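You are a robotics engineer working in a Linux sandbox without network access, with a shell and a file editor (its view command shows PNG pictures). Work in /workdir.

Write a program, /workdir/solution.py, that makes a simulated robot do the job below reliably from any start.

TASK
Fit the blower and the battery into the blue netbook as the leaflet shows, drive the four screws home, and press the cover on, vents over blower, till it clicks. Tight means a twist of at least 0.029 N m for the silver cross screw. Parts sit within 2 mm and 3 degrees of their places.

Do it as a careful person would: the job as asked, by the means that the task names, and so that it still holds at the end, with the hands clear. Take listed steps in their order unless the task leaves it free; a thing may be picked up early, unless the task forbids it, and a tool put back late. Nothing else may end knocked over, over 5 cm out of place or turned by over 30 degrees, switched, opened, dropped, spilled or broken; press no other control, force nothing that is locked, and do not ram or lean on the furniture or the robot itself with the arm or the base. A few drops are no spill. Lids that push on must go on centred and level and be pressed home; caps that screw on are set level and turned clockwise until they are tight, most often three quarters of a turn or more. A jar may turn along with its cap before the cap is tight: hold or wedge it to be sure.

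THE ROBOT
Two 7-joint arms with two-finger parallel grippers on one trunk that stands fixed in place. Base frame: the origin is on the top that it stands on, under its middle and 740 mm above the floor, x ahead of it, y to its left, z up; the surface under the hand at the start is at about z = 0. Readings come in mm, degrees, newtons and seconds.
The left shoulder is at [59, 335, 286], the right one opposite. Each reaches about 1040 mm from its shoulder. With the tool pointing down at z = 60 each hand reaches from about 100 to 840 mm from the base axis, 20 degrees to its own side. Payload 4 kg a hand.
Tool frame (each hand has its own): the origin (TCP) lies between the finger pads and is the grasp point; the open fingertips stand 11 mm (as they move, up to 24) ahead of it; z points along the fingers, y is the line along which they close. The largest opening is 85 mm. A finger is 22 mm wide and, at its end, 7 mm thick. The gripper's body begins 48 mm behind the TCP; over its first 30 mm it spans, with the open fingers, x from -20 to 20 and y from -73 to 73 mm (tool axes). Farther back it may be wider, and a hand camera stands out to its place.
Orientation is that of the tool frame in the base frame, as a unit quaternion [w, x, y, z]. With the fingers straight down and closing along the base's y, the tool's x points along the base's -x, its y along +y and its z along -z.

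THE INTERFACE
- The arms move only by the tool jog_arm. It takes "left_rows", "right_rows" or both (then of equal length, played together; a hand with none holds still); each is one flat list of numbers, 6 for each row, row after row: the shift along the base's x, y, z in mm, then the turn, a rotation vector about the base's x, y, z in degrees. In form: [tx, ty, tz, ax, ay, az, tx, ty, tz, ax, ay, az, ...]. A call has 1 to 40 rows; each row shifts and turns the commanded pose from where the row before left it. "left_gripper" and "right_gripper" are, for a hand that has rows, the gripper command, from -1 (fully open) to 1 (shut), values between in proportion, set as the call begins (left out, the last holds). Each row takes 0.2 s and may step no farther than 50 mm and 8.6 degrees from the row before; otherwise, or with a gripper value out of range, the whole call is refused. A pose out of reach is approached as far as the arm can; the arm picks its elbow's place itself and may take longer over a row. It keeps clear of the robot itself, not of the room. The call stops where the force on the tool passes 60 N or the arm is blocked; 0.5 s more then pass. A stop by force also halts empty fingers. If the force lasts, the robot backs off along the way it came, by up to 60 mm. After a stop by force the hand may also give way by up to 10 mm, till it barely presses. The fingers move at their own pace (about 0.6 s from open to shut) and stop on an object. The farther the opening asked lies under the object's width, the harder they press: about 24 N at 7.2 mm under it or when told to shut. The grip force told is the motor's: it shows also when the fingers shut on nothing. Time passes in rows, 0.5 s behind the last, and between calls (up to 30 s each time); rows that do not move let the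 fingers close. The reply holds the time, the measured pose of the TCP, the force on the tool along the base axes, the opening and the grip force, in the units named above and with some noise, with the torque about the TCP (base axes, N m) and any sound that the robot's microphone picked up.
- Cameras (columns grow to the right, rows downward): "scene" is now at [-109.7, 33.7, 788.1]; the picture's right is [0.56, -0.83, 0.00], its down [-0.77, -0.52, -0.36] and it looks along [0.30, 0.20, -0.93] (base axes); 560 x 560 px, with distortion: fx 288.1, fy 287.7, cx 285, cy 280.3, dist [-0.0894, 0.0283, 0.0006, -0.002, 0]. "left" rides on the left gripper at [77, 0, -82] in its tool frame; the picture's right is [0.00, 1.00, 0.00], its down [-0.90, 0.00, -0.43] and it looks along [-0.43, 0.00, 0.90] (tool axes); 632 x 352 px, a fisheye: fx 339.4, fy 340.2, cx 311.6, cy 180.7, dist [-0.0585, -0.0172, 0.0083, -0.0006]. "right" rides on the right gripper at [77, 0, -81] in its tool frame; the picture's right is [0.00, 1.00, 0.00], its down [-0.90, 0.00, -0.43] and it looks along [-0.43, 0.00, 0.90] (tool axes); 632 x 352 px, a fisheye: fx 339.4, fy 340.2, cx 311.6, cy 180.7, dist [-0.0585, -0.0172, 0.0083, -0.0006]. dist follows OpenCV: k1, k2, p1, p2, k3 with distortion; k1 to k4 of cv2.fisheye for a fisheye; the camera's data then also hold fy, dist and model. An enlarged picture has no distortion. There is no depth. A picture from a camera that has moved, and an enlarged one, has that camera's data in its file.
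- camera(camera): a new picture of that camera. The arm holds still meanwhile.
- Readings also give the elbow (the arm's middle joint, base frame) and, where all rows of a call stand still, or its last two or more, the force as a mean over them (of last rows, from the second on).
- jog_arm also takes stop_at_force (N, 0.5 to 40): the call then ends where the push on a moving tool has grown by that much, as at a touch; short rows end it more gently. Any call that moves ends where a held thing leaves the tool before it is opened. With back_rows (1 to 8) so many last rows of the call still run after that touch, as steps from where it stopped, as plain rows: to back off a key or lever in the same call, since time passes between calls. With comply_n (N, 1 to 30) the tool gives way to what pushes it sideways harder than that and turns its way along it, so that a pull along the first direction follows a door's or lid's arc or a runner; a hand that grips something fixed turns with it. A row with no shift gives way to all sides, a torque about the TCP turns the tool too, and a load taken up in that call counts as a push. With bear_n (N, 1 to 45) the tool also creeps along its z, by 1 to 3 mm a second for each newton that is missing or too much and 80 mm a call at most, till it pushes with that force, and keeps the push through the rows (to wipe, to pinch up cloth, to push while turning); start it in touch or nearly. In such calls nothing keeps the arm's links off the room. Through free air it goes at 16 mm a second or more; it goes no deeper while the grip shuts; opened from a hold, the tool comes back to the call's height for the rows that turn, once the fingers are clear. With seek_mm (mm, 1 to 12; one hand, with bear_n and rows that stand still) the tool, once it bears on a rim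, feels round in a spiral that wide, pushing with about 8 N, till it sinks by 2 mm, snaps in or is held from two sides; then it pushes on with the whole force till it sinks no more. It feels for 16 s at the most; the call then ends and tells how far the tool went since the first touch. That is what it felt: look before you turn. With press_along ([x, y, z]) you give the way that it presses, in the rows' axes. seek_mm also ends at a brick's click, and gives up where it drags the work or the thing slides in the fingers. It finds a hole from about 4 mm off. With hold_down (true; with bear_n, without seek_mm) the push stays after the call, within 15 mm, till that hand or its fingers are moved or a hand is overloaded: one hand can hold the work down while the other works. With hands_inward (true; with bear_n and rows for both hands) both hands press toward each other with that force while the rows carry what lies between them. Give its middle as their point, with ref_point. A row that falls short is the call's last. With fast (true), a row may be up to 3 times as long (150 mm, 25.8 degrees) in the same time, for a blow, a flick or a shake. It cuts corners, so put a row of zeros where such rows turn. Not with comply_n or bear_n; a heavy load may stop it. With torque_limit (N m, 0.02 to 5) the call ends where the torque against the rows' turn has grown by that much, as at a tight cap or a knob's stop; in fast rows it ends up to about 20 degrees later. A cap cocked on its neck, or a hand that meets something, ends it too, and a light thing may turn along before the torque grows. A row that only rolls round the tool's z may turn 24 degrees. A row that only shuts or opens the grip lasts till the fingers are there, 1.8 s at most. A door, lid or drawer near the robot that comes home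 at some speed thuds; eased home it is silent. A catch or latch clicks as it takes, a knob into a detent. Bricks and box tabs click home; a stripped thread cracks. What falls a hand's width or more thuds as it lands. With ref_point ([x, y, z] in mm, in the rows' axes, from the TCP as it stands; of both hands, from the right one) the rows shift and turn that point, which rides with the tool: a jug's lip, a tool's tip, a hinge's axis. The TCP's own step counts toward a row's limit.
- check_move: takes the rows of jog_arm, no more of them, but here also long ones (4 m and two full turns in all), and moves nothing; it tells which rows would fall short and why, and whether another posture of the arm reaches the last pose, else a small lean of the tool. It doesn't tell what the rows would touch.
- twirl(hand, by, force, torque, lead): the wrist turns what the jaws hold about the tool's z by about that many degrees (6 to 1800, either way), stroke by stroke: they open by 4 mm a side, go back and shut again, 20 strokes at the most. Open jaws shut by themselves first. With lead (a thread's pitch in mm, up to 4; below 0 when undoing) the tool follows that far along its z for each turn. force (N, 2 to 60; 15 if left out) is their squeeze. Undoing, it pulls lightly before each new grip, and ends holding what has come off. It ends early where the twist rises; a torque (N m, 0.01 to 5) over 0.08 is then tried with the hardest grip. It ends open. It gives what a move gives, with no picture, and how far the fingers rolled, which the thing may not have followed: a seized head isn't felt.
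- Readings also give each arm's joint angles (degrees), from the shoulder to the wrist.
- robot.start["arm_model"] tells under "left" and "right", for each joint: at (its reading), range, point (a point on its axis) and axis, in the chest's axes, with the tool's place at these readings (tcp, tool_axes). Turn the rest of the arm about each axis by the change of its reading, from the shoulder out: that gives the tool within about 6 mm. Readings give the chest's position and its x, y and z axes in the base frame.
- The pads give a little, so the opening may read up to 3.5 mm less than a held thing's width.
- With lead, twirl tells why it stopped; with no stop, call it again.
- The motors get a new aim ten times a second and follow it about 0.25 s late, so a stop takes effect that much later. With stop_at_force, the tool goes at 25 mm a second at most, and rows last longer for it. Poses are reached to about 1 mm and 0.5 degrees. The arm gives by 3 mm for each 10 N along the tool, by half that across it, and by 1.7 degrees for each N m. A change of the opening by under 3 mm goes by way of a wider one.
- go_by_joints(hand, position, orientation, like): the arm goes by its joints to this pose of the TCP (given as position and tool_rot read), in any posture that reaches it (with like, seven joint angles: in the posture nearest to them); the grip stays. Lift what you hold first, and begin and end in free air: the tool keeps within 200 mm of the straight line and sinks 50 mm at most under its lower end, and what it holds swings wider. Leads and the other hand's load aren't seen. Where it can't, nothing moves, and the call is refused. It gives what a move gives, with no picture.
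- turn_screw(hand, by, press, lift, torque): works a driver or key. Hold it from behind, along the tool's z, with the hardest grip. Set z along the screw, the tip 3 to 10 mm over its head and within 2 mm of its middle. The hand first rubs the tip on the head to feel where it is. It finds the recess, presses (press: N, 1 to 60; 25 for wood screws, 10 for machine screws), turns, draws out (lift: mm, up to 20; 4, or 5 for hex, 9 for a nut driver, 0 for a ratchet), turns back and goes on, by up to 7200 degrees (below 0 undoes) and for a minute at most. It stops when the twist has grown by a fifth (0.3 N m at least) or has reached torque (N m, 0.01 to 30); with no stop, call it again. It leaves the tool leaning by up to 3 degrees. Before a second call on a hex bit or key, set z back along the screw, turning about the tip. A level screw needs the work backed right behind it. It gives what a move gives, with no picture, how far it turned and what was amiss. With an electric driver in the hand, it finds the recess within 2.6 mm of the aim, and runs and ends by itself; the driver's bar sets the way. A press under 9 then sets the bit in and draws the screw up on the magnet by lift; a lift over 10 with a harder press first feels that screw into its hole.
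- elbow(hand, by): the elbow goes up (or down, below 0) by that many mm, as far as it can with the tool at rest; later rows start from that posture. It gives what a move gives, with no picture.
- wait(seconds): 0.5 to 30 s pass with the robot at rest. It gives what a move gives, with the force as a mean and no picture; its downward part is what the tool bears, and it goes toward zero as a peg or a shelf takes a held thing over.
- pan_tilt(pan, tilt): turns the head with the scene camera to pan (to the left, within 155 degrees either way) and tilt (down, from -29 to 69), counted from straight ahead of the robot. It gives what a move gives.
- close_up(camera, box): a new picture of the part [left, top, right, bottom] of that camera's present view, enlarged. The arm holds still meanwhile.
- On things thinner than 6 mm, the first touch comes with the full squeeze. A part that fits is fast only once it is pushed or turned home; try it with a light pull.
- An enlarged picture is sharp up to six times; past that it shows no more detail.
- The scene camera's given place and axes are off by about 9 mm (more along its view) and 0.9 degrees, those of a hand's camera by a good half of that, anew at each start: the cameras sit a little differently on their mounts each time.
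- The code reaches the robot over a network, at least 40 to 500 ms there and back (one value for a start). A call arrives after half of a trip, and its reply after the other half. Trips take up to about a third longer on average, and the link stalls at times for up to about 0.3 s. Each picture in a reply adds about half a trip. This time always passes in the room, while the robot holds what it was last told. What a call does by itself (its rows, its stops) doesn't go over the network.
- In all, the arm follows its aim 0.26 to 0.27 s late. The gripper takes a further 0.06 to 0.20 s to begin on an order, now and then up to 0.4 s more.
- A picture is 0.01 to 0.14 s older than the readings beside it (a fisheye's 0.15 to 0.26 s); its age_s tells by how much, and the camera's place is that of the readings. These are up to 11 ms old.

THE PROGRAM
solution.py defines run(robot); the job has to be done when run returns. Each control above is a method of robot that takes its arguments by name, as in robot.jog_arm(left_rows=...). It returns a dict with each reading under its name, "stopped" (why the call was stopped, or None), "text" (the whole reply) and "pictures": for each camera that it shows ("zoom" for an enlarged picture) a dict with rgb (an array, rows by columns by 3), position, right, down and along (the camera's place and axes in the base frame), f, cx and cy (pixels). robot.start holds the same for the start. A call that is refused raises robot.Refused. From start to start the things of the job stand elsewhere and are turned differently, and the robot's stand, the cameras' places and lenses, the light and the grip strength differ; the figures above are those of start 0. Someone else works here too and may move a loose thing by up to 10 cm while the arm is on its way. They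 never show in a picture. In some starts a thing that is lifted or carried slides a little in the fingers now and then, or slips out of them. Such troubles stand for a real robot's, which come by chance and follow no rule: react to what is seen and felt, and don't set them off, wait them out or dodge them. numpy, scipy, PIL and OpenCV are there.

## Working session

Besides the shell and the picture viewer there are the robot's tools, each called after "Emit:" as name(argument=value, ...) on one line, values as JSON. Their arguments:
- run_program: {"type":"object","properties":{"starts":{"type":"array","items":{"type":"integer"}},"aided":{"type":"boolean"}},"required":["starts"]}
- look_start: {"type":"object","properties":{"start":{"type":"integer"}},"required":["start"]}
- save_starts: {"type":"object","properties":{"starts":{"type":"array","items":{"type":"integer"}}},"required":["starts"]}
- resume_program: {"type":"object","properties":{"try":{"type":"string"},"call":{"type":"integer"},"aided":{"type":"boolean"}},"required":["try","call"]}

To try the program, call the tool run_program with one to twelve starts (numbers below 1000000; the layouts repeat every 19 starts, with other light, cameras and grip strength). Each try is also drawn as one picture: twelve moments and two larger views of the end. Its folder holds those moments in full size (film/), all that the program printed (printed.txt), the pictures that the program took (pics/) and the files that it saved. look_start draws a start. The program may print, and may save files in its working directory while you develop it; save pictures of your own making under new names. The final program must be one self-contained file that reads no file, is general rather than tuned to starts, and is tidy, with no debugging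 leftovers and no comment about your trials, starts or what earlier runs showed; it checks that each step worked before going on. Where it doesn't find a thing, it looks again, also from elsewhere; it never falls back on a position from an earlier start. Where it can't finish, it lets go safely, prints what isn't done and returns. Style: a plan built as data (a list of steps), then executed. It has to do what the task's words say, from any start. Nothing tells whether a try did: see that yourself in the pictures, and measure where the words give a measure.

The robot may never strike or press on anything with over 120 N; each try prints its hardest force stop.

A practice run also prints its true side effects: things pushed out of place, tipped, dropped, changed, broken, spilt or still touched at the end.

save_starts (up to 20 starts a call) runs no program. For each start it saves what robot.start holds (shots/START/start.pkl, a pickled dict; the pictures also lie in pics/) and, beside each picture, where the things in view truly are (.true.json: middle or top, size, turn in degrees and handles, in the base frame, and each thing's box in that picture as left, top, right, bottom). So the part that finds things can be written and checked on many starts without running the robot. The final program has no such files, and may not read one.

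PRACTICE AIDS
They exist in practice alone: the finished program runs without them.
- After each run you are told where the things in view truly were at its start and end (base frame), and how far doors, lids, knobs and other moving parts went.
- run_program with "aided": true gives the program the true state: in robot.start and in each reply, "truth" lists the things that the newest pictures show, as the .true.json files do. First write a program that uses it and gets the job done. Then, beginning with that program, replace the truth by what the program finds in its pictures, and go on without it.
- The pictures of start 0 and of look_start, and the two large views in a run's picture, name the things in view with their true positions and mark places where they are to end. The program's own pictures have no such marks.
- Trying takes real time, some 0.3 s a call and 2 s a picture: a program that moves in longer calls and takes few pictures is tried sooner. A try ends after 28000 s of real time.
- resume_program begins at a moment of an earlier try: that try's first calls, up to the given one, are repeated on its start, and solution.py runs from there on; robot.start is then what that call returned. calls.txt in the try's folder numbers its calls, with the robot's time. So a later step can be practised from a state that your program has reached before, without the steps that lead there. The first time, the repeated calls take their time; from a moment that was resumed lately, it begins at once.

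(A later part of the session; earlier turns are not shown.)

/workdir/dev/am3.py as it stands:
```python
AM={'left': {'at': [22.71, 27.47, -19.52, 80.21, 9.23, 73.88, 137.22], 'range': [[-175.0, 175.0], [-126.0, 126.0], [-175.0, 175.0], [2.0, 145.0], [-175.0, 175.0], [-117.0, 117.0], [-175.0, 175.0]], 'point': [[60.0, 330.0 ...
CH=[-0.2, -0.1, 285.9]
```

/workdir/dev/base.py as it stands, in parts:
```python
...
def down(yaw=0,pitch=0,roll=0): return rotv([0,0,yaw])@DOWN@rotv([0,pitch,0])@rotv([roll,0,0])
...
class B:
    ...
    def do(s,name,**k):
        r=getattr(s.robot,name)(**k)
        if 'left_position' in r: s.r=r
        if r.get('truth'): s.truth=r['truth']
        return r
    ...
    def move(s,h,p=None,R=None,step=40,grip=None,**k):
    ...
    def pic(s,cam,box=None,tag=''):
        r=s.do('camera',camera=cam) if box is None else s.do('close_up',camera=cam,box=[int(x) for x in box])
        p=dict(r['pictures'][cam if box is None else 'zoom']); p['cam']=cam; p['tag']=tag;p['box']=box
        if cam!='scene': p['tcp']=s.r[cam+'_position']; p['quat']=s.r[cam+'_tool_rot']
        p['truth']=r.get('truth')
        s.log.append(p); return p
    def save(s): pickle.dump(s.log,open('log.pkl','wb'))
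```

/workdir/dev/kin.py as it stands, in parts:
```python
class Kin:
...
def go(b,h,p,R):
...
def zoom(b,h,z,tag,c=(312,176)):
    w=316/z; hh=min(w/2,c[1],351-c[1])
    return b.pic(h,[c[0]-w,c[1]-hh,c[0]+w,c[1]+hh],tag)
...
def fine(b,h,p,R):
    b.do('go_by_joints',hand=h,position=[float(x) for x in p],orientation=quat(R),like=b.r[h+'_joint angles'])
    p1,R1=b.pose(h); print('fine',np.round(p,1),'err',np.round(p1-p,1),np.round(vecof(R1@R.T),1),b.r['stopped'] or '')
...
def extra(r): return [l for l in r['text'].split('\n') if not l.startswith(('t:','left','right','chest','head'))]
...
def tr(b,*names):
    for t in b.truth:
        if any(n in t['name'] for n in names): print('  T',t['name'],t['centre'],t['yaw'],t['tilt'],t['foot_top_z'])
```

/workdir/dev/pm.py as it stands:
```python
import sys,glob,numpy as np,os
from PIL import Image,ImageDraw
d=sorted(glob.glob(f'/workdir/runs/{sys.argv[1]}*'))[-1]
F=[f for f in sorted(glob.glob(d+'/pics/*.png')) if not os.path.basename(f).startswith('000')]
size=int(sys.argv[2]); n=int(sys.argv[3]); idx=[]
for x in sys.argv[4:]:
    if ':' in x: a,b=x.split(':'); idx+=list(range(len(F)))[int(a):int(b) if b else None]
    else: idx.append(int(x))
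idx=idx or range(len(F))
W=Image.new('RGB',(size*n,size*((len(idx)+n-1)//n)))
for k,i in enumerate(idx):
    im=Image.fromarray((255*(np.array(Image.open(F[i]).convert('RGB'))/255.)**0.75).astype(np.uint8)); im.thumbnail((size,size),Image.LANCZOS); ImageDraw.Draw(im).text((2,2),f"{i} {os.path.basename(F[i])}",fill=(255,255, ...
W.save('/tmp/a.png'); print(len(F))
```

View /tmp/a.png

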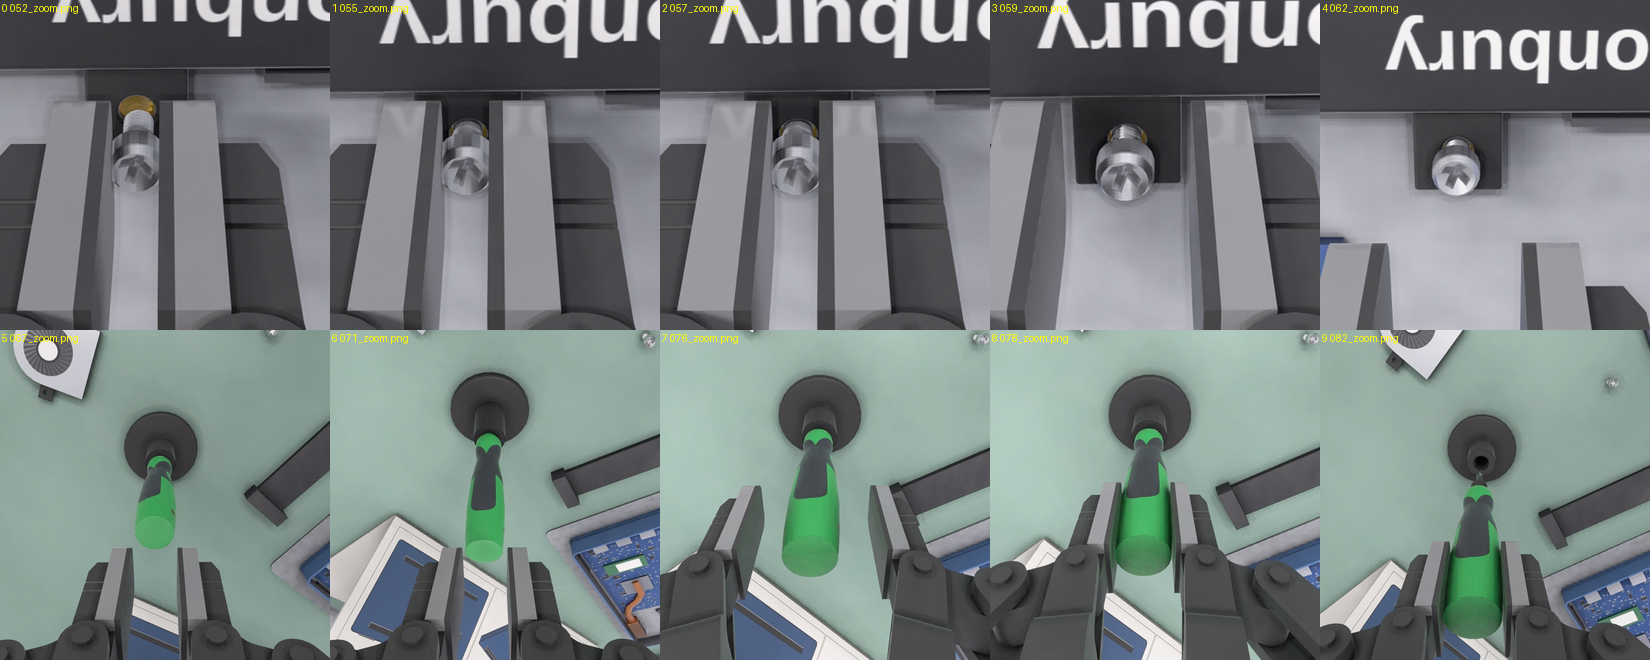

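```bash
cd /workdir/dev; cat > e8.py <<'E'
def run(robot):
    b=B(robot); b.K={h:Kin(AM[h],np.array(CH)) for h in('left','right')}
    h='right'
    b.move(h,[322,-265,240])
    R=down(-60)
    go(b,h,[260,0,230],R); go(b,h,[217,111,190],R)
    fine(b,h,[217,111,120+33],R); zoom(b,h,6,'hover',(312,150)); tr(b,'driver','cross screw')
    for i in range(6):
        t=b.r['t']
        r=b.do('turn_screw',hand=h,by=3600,press=10,lift=4,torque=0.06)
        print('turn',round(r['t']-t),r[h+'_position'],r[h+'_tool_rot'],r[h+'_contact_force'],r[h+'_joint angles'],extra(r),r['stopped'],[k for k in r if not k.startswith(('left','right'))])
        zoom(b,h,6,'turn',(312,150)); tr(b,'driver','cross screw','netbook')
        if r['stopped']: break
    b.save()
E
cat base.py kin.py am3.py e8.py > ../solution.py
```

```text
(no output)
```

Emit:
resume_program(try="010_start3", call=64, aided=true)

```text
start 3: the program ran to its end; ended at 190 s after 7 calls; force stops 0; side effects: nb driver is still touched; picture: runs/011_start3/film.png
truly, at the start (base frame, mm): netbook blower middle [315.0, -371.0, 4.0], turned 19.0 degrees; flat netbook battery middle [242.0, -154.0, 17.0], turned -2.0 degrees; silver cross screw middle [78.0, -205.0, 6.0], turned -175.0 degrees; silver cross screw middle [100.0, -46.0, 6.0], turned 157.0 degrees; silver cross screw middle [206.0, -261.0, 6.0], turned 149.0 degrees; blue netbook cover middle [371.0, 415.0, 23.0], turned 71.0 degrees; leaflet middle [521.0, 10.0, 133.0], turned -80.0 degrees; green cross screwdriver middle [322.0, -265.0, 70.0], turned -113.0 degrees; screwdriver foot middle [322.0, -265.0, 20.0], turned -113.0 degrees; blue netbook middle [235.0, 50.0, 13.0], turned -90.0 degrees; leaflet middle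 [429.0, -650.0, 133.0], turned -90.0 degrees; screw rail middle [150.0, -285.0, 9.0], turned -90.0 degrees; new case fan middle [170.0, -450.0, 5.0], turned -90.0 degrees; mini computer lid middle [215.0, -620.0, 63.0], turned -90.0 degrees
truly, at the end (base frame, mm): netbook blower middle [315.0, -371.0, 4.0], turned 19.0 degrees; flat netbook battery middle [191.0, 50.0, 15.0], turned -90.0 degrees; silver cross screw middle [149.0, 145.0, 13.0], turned 140.0 degrees; silver cross screw middle [206.0, -261.0, 6.0], turned 149.0 degrees; blue netbook cover middle [371.0, 415.0, 23.0], turned 71.0 degrees; green cross screwdriver middle [218.0, 110.0, 74.0], turned -144.0 degrees; blue netbook middle [234.0, 50.0, 13.0], turned -90.0 degrees; battery rest middle [242.0, -161.0, 6.0], turned -2.0 degrees; leaflet middle [521.0, 10.0, 133.0], turned -80.0 degrees; screwdriver foot middle [321.0, -265.0, 20.0], turned -113.0 degrees; screw rail middle [150.0, -285.0, 9.0], turned -90.0 degrees
move right [ 322. -265.  240.] err [ 0.6 -0.7  1.3] [-0.  -0.  -0.1] q [11.9, -0.3, -2.0, 120.0, 0.4, 60.3, -134.1] 
go right [260   0 230] err [ 0.1 -0.4 -0.1] [ 0.  -0.2 -0.3] q [ 53.  16.  -7. 103.   2.  61.  59.] dq 0.4 dt 10.6 
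go right [217 111 190] err [-0.2  0.6 -0.5] [ 0.  -0.2 -0.3] q [67. 28. -4. 92.  2. 60. 48.] dq 0.4 dt 1.7 
fine [217 111 153] err [-0.4 -0.1  0. ] [ 0.  -0.2 -0.3] 
  T silver cross screw [78.0, -205.0, 6.0] -175.0 0 [0.0, 12.0]
  T silver cross screw [149.0, 145.0, 13.0] 140.0 75 [7.0, 19.0]
  T silver cross screw [10.0, -190.0, 6.0] 178.0 0 [0.0, 12.0]
  T silver cross screw [206.0, -261.0, 6.0] 149.0 0 [0.0, 12.0]
  T green cross screwdriver [217.0, 111.0, 97.0] 118.0 0 [33.0, 161.0]
  T screwdriver foot [321.0, -265.0, 20.0] -113.0 0 [0.0, 39.0]
turn 63 [217.4, 109.3, 130.1] [0.0, -0.317, 0.948, 0.004] [-0.3, 0.5, -0.5] [29.8, 65.0, -85.7, 96.2, 65.5, 83.1, 93.4] ['turned: 0.0', 'stopped: the bit has found no recess'] the bit has found no recess ['stopped', 'text', 't', 'chest position', 'chest axes', 'head pan, tilt', 'turned', 'truth', 'pictures']
  T netbook blower [315.0, -371.0, 4.0] 19.0 0 [0.0, 8.0]
  T flat netbook battery [191.0, 50.0, 15.0] -90.0 0 [10.0, 20.0]
  T silver cross screw [78.0, -205.0, 6.0] -175.0 0 [0.0, 12.0]
  T silver cross screw [149.0, 145.0, 13.0] 140.0 75 [7.0, 19.0]
  T silver cross screw [10.0, -190.0, 6.0] 178.0 0 [0.0, 12.0]
  T silver cross screw [206.0, -261.0, 6.0] 149.0 0 [0.0, 12.0]
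  T blue netbook cover [371.0, 415.0, 23.0] 71.0 0 [16.0, 30.0]
  T green cross screwdriver [218.0, 110.0, 74.0] -144.0 0 [10.0, 138.0]
  T blue netbook [234.0, 50.0, 13.0] -90.0 0 [2.0, 24.0]
  T screwdriver foot [321.0, -265.0, 20.0] -113.0 0 [0.0, 39.0]
```

```bash
cd /workdir; d=$(ls runs | tail -1); echo $d; cut -c1-600 runs/$d/printed.txt | grep -v '\-205.0\|-261.0\|-190.0\|blower\|cover\|foot' | head -30; cd dev; python3 pm.py $d 330 5
```

```text
011_start3
move right [ 322. -265.  240.] err [ 0.6 -0.7  1.3] [-0.  -0.  -0.1] q [11.9, -0.3, -2.0, 120.0, 0.4, 60.3, -134.1] 
go right [260   0 230] err [ 0.1 -0.4 -0.1] [ 0.  -0.2 -0.3] q [ 53.  16.  -7. 103.   2.  61.  59.] dq 0.4 dt 10.6 
go right [217 111 190] err [-0.2  0.6 -0.5] [ 0.  -0.2 -0.3] q [67. 28. -4. 92.  2. 60. 48.] dq 0.4 dt 1.7 
fine [217 111 153] err [-0.4 -0.1  0. ] [ 0.  -0.2 -0.3] 
  T silver cross screw [149.0, 145.0, 13.0] 140.0 75 [7.0, 19.0]
  T green cross screwdriver [217.0, 111.0, 97.0] 118.0 0 [33.0, 161.0]
turn 63 [217.4, 109.3, 130.1] [0.0, -0.317, 0.948, 0.004] [-0.3, 0.5, -0.5] [29.8, 65.0, -85.7, 96.2, 65.5, 83.1, 93.4] ['turned: 0.0', 'stopped: the bit has found no recess'] the bit has found no recess ['stopped', 'text', 't', 'chest position', 'chest axes', 'head pan, tilt', 'turned', 'truth', 'pictures']
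  T flat netbook battery [191.0, 50.0, 15.0] -90.0 0 [10.0, 20.0]
  T silver cross screw [149.0, 145.0, 13.0] 140.0 75 [7.0, 19.0]
  T green cross screwdriver [218.0, 110.0, 74.0] -144.0 0 [10.0, 138.0]
  T blue netbook [234.0, 50.0, 13.0] -90.0 0 [2.0, 24.0]
2
```

View /tmp/a.png

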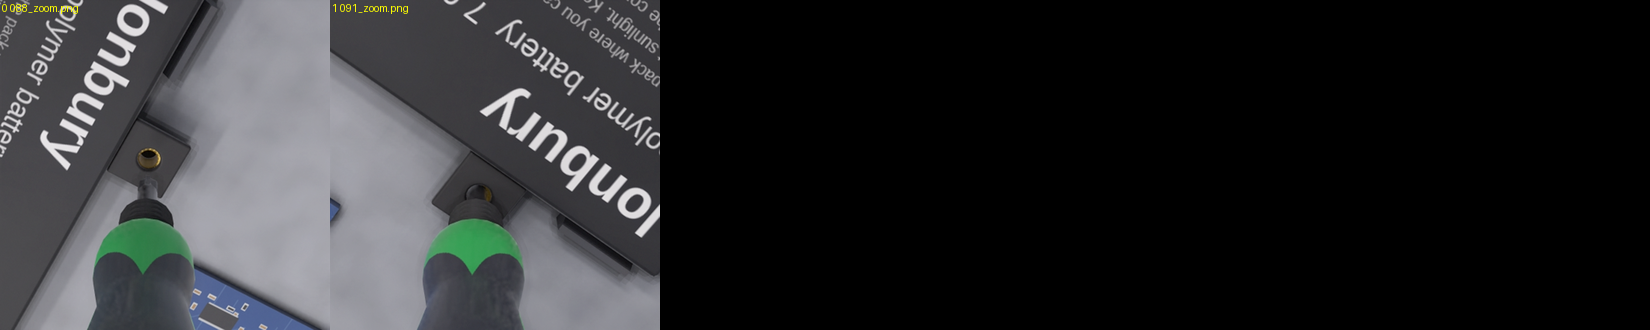

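```bash
cd /workdir/dev; cat > e8.py <<'E'
def run(robot):
    b=B(robot); b.K={h:Kin(AM[h],np.array(CH)) for h in('left','right')}
    h='right'
    def sc():
        b.pic('scene',[200,200,400,400]); print([(t['centre'],t['tilt']) for t in b.truth if 'cross screw' in t['name'] and t['centre'][1]>0])
    sc()
    b.move(h,[322,-265,240]); sc()
    R=down(-60)
    go(b,h,[260,0,230],R); sc(); go(b,h,[217,111,190],R); sc()
    for z in (170,160,156,153):
        b.move(h,[217,111,z],R,step=5); sc()
    fine(b,h,[217,111,120+33],R); zoom(b,h,6,'hover',(312,150)); sc()
    if any(t['centre'][:2]==[217,111] for t in b.truth if t['name']=='silver cross screw'):
      for i in range(6):
        t=b.r['t']
        r=b.do('turn_screw',hand=h,by=3600,press=10,lift=4,torque=0.06)
        print('turn',round(r['t']-t),r[h+'_position'],r[h+'_tool_rot'],r[h+'_contact_force'],r[h+'_joint angles'],extra(r),r['stopped'])
        zoom(b,h,6,'turn',(312,150)); sc()
        if r['stopped']: break
    b.save()
E
cat base.py kin.py am3.py e8.py > ../solution.py
```

```text
(no output)
```

Emit:
resume_program(try="010_start3", call=64, aided=true)

```text
start 3: the program ran to its end; ended at 133 s after 18 calls; force stops 0; side effects: nb driver is still touched; picture: runs/012_start3/film.png
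truly, at the start (base frame, mm): netbook blower middle [315.0, -371.0, 4.0], turned 19.0 degrees; flat netbook battery middle [242.0, -154.0, 17.0], turned -2.0 degrees; silver cross screw middle [78.0, -205.0, 6.0], turned -175.0 degrees; silver cross screw middle [100.0, -46.0, 6.0], turned 157.0 degrees; silver cross screw middle [206.0, -261.0, 6.0], turned 149.0 degrees; blue netbook cover middle [371.0, 415.0, 23.0], turned 71.0 degrees; leaflet middle [521.0, 10.0, 133.0], turned -80.0 degrees; green cross screwdriver middle [322.0, -265.0, 70.0], turned -113.0 degrees; screwdriver foot middle [322.0, -265.0, 20.0], turned -113.0 degrees; blue netbook middle [235.0, 50.0, 13.0], turned -90.0 degrees; leaflet middle [429.0, -650.0, 133.0], turned -90.0 degrees; screw rail middle [150.0, -285.0, 9.0], turned -90.0 degrees; new case fan middle [170.0, -450.0, 5.0], turned -90.0 degrees; mini computer lid middle [215.0, -620.0, 63.0], turned -90.0 degrees
truly, at the end (base frame, mm): netbook blower middle [315.0, -371.0, 4.0], turned 19.0 degrees; flat netbook battery middle [191.0, 51.0, 15.0], turned -90.0 degrees; silver cross screw middle [78.0, -205.0, 6.0], turned -175.0 degrees; silver cross screw middle [149.0, 145.0, 13.0], turned 140.0 degrees; silver cross screw middle [10.0, -190.0, 6.0], turned 178.0 degrees; silver cross screw middle [206.0, -261.0, 6.0], turned 149.0 degrees; blue netbook cover middle [371.0, 415.0, 23.0], turned 71.0 degrees; green cross screwdriver middle [217.0, 111.0, 97.0], turned 127.0 degrees; blue netbook middle [234.0, 50.0, 13.0], turned -90.0 degrees; battery rest middle [242.0, -161.0, 6.0], turned -2.0 degrees; leaflet middle [521.0, 10.0, 133.0], turned -80.0 degrees; screwdriver foot middle [321.0, -265.0, 20.0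], turned -113.0 degrees; screw rail middle [150.0, -285.0, 9.0], turned -90.0 degrees
[([149.0, 145.0, 13.0], 75)]
move right [ 322. -265.  240.] err [ 0.3 -0.8  0.9] [-0.  -0.  -0.1] q [11.9, -0.3, -2.0, 120.1, 0.4, 60.2, -134.1] 
[([149.0, 145.0, 13.0], 75)]
go right [260   0 230] err [-0.1 -0.3 -0.3] [ 0.  -0.2 -0.1] q [ 53.  16.  -7. 103.   2.  61.  59.] dq 2.5 dt 10.8 
[([149.0, 145.0, 13.0], 75)]
go right [217 111 190] err [-0.1  0.6 -0.1] [-0.1 -0.1 -0. ] q [66. 28. -6. 92.  4. 60. 47.] dq 2.4 dt 1.8 
[([149.0, 145.0, 13.0], 75), ([217.0, 111.0, 134.0], 0)]
move right [217. 111. 170.] err [ 0.2 -0.3 -0.4] [ 0.1  -0.06 -0.1 ] q [64.3, 29.7, -8.9, 94.1, 5.3, 56.6, 44.9] 
[([149.0, 145.0, 13.0], 75), ([217.0, 110.0, 114.0], 0)]
move right [217. 111. 160.] err [-0.1 -0.6  0. ] [ 0.   0.  -0.1] q [64.4, 30.5, -8.8, 94.9, 5.5, 55.1, 44.7] 
[([149.0, 145.0, 13.0], 75), ([217.0, 110.0, 105.0], 0)]
move right [217. 111. 156.] err [-0.4  0.3  0.1] [ 0.1  -0.06 -0.1 ] q [64.5, 30.8, -8.8, 95.0, 5.6, 54.5, 44.6] 
[([149.0, 145.0, 13.0], 75), ([217.0, 111.0, 101.0], 0)]
move right [217. 111. 153.] err [ 0.  -0.8  0.9] [-0.03  0.41  0.41] q [63.9, 31.1, -9.2, 95.2, 5.3, 54.3, 45.6] 
[([149.0, 145.0, 13.0], 75), ([217.0, 110.0, 98.0], 0)]
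fine [217 111 153] err [-0.3  0.4  0.4] [ 0.1 -0.1 -0.1] 
[([149.0, 145.0, 13.0], 75), ([217.0, 111.0, 98.0], 0)]
```

```bash
cd /workdir; ls; ls dev runs; cat dev/base.py dev/kin.py
```

```text
dev
mont.py
pics
runs
shots
solution.py
start0
tools_show.py
dev:
am3.py
base.py
e1.py
e2.py
e3.py
e4.py
e5.py
e6.py
e7.py
e8.py
kin.py
lm.py
pm.py
t1.py
t2.py
t3.py

runs:
002_start3
003_start3
004_start3
005_start3
006_start3
007_start3
008_start3
009_start3
010_start3
011_start3
012_start3
import numpy as np, json, pickle, cv2
from scipy.spatial.transform import Rotation as Rot
def rotv(v): return Rot.from_rotvec(np.radians(np.asarray(v,float))).as_matrix()
def vecof(R): return np.degrees(Rot.from_matrix(R).as_rotvec())
def qmat(q): return Rot.from_quat([q[1],q[2],q[3],q[0]]).as_matrix()
def quat(R):
    x,y,z,w=Rot.from_matrix(R).as_quat(); return [float(w),float(x),float(y),float(z)]
DOWN=np.diag([-1.,1,-1])
def down(yaw=0,pitch=0,roll=0): return rotv([0,0,yaw])@DOWN@rotv([0,pitch,0])@rotv([roll,0,0])
def proj(p,P):
    d=np.array(P,float)-p['position']
    x,y,z=d@p['right'],d@p['down'],d@p['along']
    a,b=x/z,y/z
    s=1
    if 'dist' in p:
        k=p['dist']
        if p['model']=='fisheye':
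            r=np.hypot(a,b);t=np.arctan(r);s=t*(1+k[0]*t**2+k[1]*t**4+k[2]*t**6+k[3]*t**8)/np.maximum(r,1e-9)
        else:
            r2=a*a+b*b;s=1+k[0]*r2+k[1]*r2*r2
    return np.stack([p['cx']+p['f']*a*s,p['cy']+p.get('fy',p['f'])*b*s],-1)
class B:
    def __init__(s,robot):
        s.robot=robot; s.r=robot.start; s.log=[]; s.truth=robot.start.get('truth',[])
    def do(s,name,**k):
        r=getattr(s.robot,name)(**k)
        if 'left_position' in r: s.r=r
        if r.get('truth'): s.truth=r['truth']
        return r
    def pose(s,h): return np.array(s.r[h+'_position']),qmat(s.r[h+'_tool_rot'])
    def move(s,h,p=None,R=None,step=40,grip=None,**k):
        p0,R0=s.pose(h)
        p=p0 if p is None else np.array(p,float); R=R0 if R is None else R
        d=p-p0; v=vecof(R@R0.T)
        n=int(max(1,np.ceil(np.linalg.norm(d)/step),np.ceil(np.linalg.norm(v)/8)))
        a={h+'_rows':[float(x) for x in list(np.r_[d,v]/n)*n]}
        if grip is not None: a[h+'_gripper']=grip
        r=s.do('jog_arm',**a,**k)
        p1,R1=s.pose(h)
        print('move',h,np.round(p,1),'err',np.round(p1-p,1),np.round(vecof(R1@R.T),2),'q',r[h+'_joint angles'],r['stopped'] or '')
        return r
    def thing(s,n,i=0): return [t for t in s.truth if t['name']==n][i]
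    def pic(s,cam,box=None,tag=''):
        r=s.do('camera',camera=cam) if box is None else s.do('close_up',camera=cam,box=[int(x) for x in box])
        p=dict(r['pictures'][cam if box is None else 'zoom']); p['cam']=cam; p['tag']=tag;p['box']=box
        if cam!='scene': p['tcp']=s.r[cam+'_position']; p['quat']=s.r[cam+'_tool_rot']
        p['truth']=r.get('truth')
        s.log.append(p); return p
    def save(s): pickle.dump(s.log,open('log.pkl','wb'))
class Kin:
    def __init__(s,m,chest):
        s.at=np.array(m['at']); s.lim=np.array(m['range'])
        s.pt=np.array(m['point'])+chest; s.ax=np.array(m['axis']); s.ax/=np.linalg.norm(s.ax,axis=1)[:,None]
        s.tcp=np.array(m['tcp'])+chest; s.R0=np.array(m['tool_axes']).T
        s.K=np.array([np.cross(np.eye(3),a) for a in s.ax])
    def fk(s,q):
        d=np.radians(np.atleast_2d(q)-s.at); n=len(d)
        R=np.tile(np.eye(3),(n,1,1)); t=np.zeros((n,3)); pts=[];axs=[]
        for j in range(7):
            pts.append(R@s.pt[j]+t); axs.append(R@s.ax[j])
            Rj=np.eye(3)+np.sin(d[:,j])[:,None,None]*s.K[j]+(1-np.cos(d[:,j]))[:,None,None]*(s.K[j]@s.K[j])
            R=R@Rj; t=pts[-1]-R@s.pt[j]
        return R@s.tcp+t,R@s.R0,np.stack(pts,1),np.stack(axs,1)
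    def solve(s,p,R,q,it=30,lift=0.0):
        q=np.array(q,float)
        for i in range(it):
            P,Q,pts,axs=s.fk(q)
            e=np.concatenate([(p-P)/300,Rot.from_matrix(R@Q.transpose(0,2,1)).as_rotvec()],1)
            J=np.concatenate([np.cross(axs,P[:,None]-pts)/300,axs],2).transpose(0,2,1)
            Ji=J.transpose(0,2,1)@np.linalg.inv(J@J.transpose(0,2,1)+1e-3*np.eye(6))
            dq=(Ji@e[...,None])[...,0]
            dq*=np.minimum(1,0.6/np.abs(dq).max(1,keepdims=True).clip(1e-9))
            q=q+np.degrees(dq); q=(q+180)%360-180; q[:,3]=np.clip(q[:,3],1,160)
        P,Q,pts,axs=s.fk(q)
        ok=(np.linalg.norm(P-p,axis=1)<0.5)&(Rot.from_matrix(R@Q.transpose(0,2,1)).magnitude()<0.003)
        return q,ok,pts
    def all(s,p,R,n=150):
        rng=np.random.default_rng(0)
        q,ok,pts=s.solve(np.array(p,float),R,rng.uniform(s.lim[:,0]*.8,s.lim[:,1]*.8,(n,7)))
        mar=np.minimum(q-s.lim[:,0],s.lim[:,1]-q)
        ok&=mar.min(1)>0.5
        return q[ok],pts[ok],mar[ok]
    def best(s,p,R,now):
        q,pts,mar=s.all(p,R)
        if not len(q): return None
        c=-pts[:,3,2]/3+np.sum(np.clip(20-mar,0,None)**2,1)/8+np.abs(q-now).sum(1)*0.05
        return q[c.argmin()]
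def kins(b):
    st=b.robot.start
    b.K={h:Kin(st['arm_model'][h],np.array(st['chest position'])) for h in('left','right')}
def go(b,h,p,R):
    now=np.array(b.r[h+'_joint angles']); q=b.K[h].best(p,R,now)
    if q is None: print('no ik',h,np.round(p)); return False
    t=b.r['t']
    try: b.do('go_by_joints',hand=h,position=[float(x) for x in p],orientation=quat(R),like=[float(x) for x in q])
    except b.robot.Refused as e: print('refused',h,np.round(p),np.round(q),e); return False
    p1,R1=b.pose(h)
    print('go',h,np.round(p),'err',np.round(p1-p,1),np.round(vecof(R1@R.T),1),'q',np.round(q),'dq',np.abs(np.array(b.r[h+'_joint angles'])-q).max().round(1),'dt',round(b.r['t']-t,1),b.r['stopped'] or '')
    return True
CAM=np.array([77,0,-81.5]); AL=np.array([-0.4315,0,0.902])
def lookat(b,h,P,dist,R): return go(b,h,np.array(P)-R@(CAM+AL*dist),R)
def zoom(b,h,z,tag,c=(312,176)):
    w=316/z; hh=min(w/2,c[1],351-c[1])
    return b.pic(h,[c[0]-w,c[1]-hh,c[0]+w,c[1]+hh],tag)
def campic(b,h):
    p,R=b.pose(h); s=b.robot.start['pictures'][h]; d={k:v for k,v in s.items() if k!='rgb'}
    d.update(position=p+R@CAM,right=R[:,1],along=R@AL,down=np.cross(R@AL,R[:,1])); return d
def zoomat(b,h,P,z,tag):
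    c=proj(campic(b,h),P)
    if not(20<c[0]<612 and 10<c[1]<342): return None
    w=min(316/z,c[0],631-c[0]); hh=min(w/2,c[1],351-c[1])
    return b.pic(h,[c[0]-w,c[1]-hh,c[0]+w,c[1]+hh],tag)
def tip(w): return 11+np.sqrt(57.15**2-(w/2-5.4)**2)-43.5
def gcmd(w): return float(np.clip(1-w/42.6,-1,1))
def fine(b,h,p,R):
    b.do('go_by_joints',hand=h,position=[float(x) for x in p],orientation=quat(R),like=b.r[h+'_joint angles'])
    p1,R1=b.pose(h); print('fine',np.round(p,1),'err',np.round(p1-p,1),np.round(vecof(R1@R.T),1),b.r['stopped'] or '')
def grip(b,h,w):
    b.do('jog_arm',**{h+'_rows':[0]*6,h+'_gripper':gcmd(w)}); print('grip',w,b.r[h+'_opening'],b.r[h+'_gripper_force'],b.r[h+'_contact_force'])
def extra(r): return [l for l in r['text'].split('\n') if not l.startswith(('t:','left','right','chest','head'))]
def touch(b,h,d,F,step=1):
    n=int(min(40,np.ceil(d/step)))
    r=b.do('jog_arm',**{h+'_rows':[0,0,-d/n,0,0,0]*n},stop_at_force=F)
    print('touch',r[h+'_position'],r[h+'_contact_force'],r[h+'_torque'],[x[:60] for x in extra(r)])
def bear(b,h,F,n=10,**k):
    r=b.do('jog_arm',**{h+'_rows':[0]*6*n},bear_n=F,**k)
    print('bear',F,r[h+'_position'],r[h+'_contact_force'],r[h+'_torque'],r[h+'_opening'],extra(r))
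def views(b,h,P,vs,z,tag):
    for yaw,pitch,d in vs:
        if lookat(b,h,P,d,down(yaw,pitch)):
            b.do('wait',seconds=0.5); zoom(b,h,z,tag)
def tr(b,*names):
    for t in b.truth:
        if any(n in t['name'] for n in names): print('  T',t['name'],t['centre'],t['yaw'],t['tilt'],t['foot_top_z'])
```

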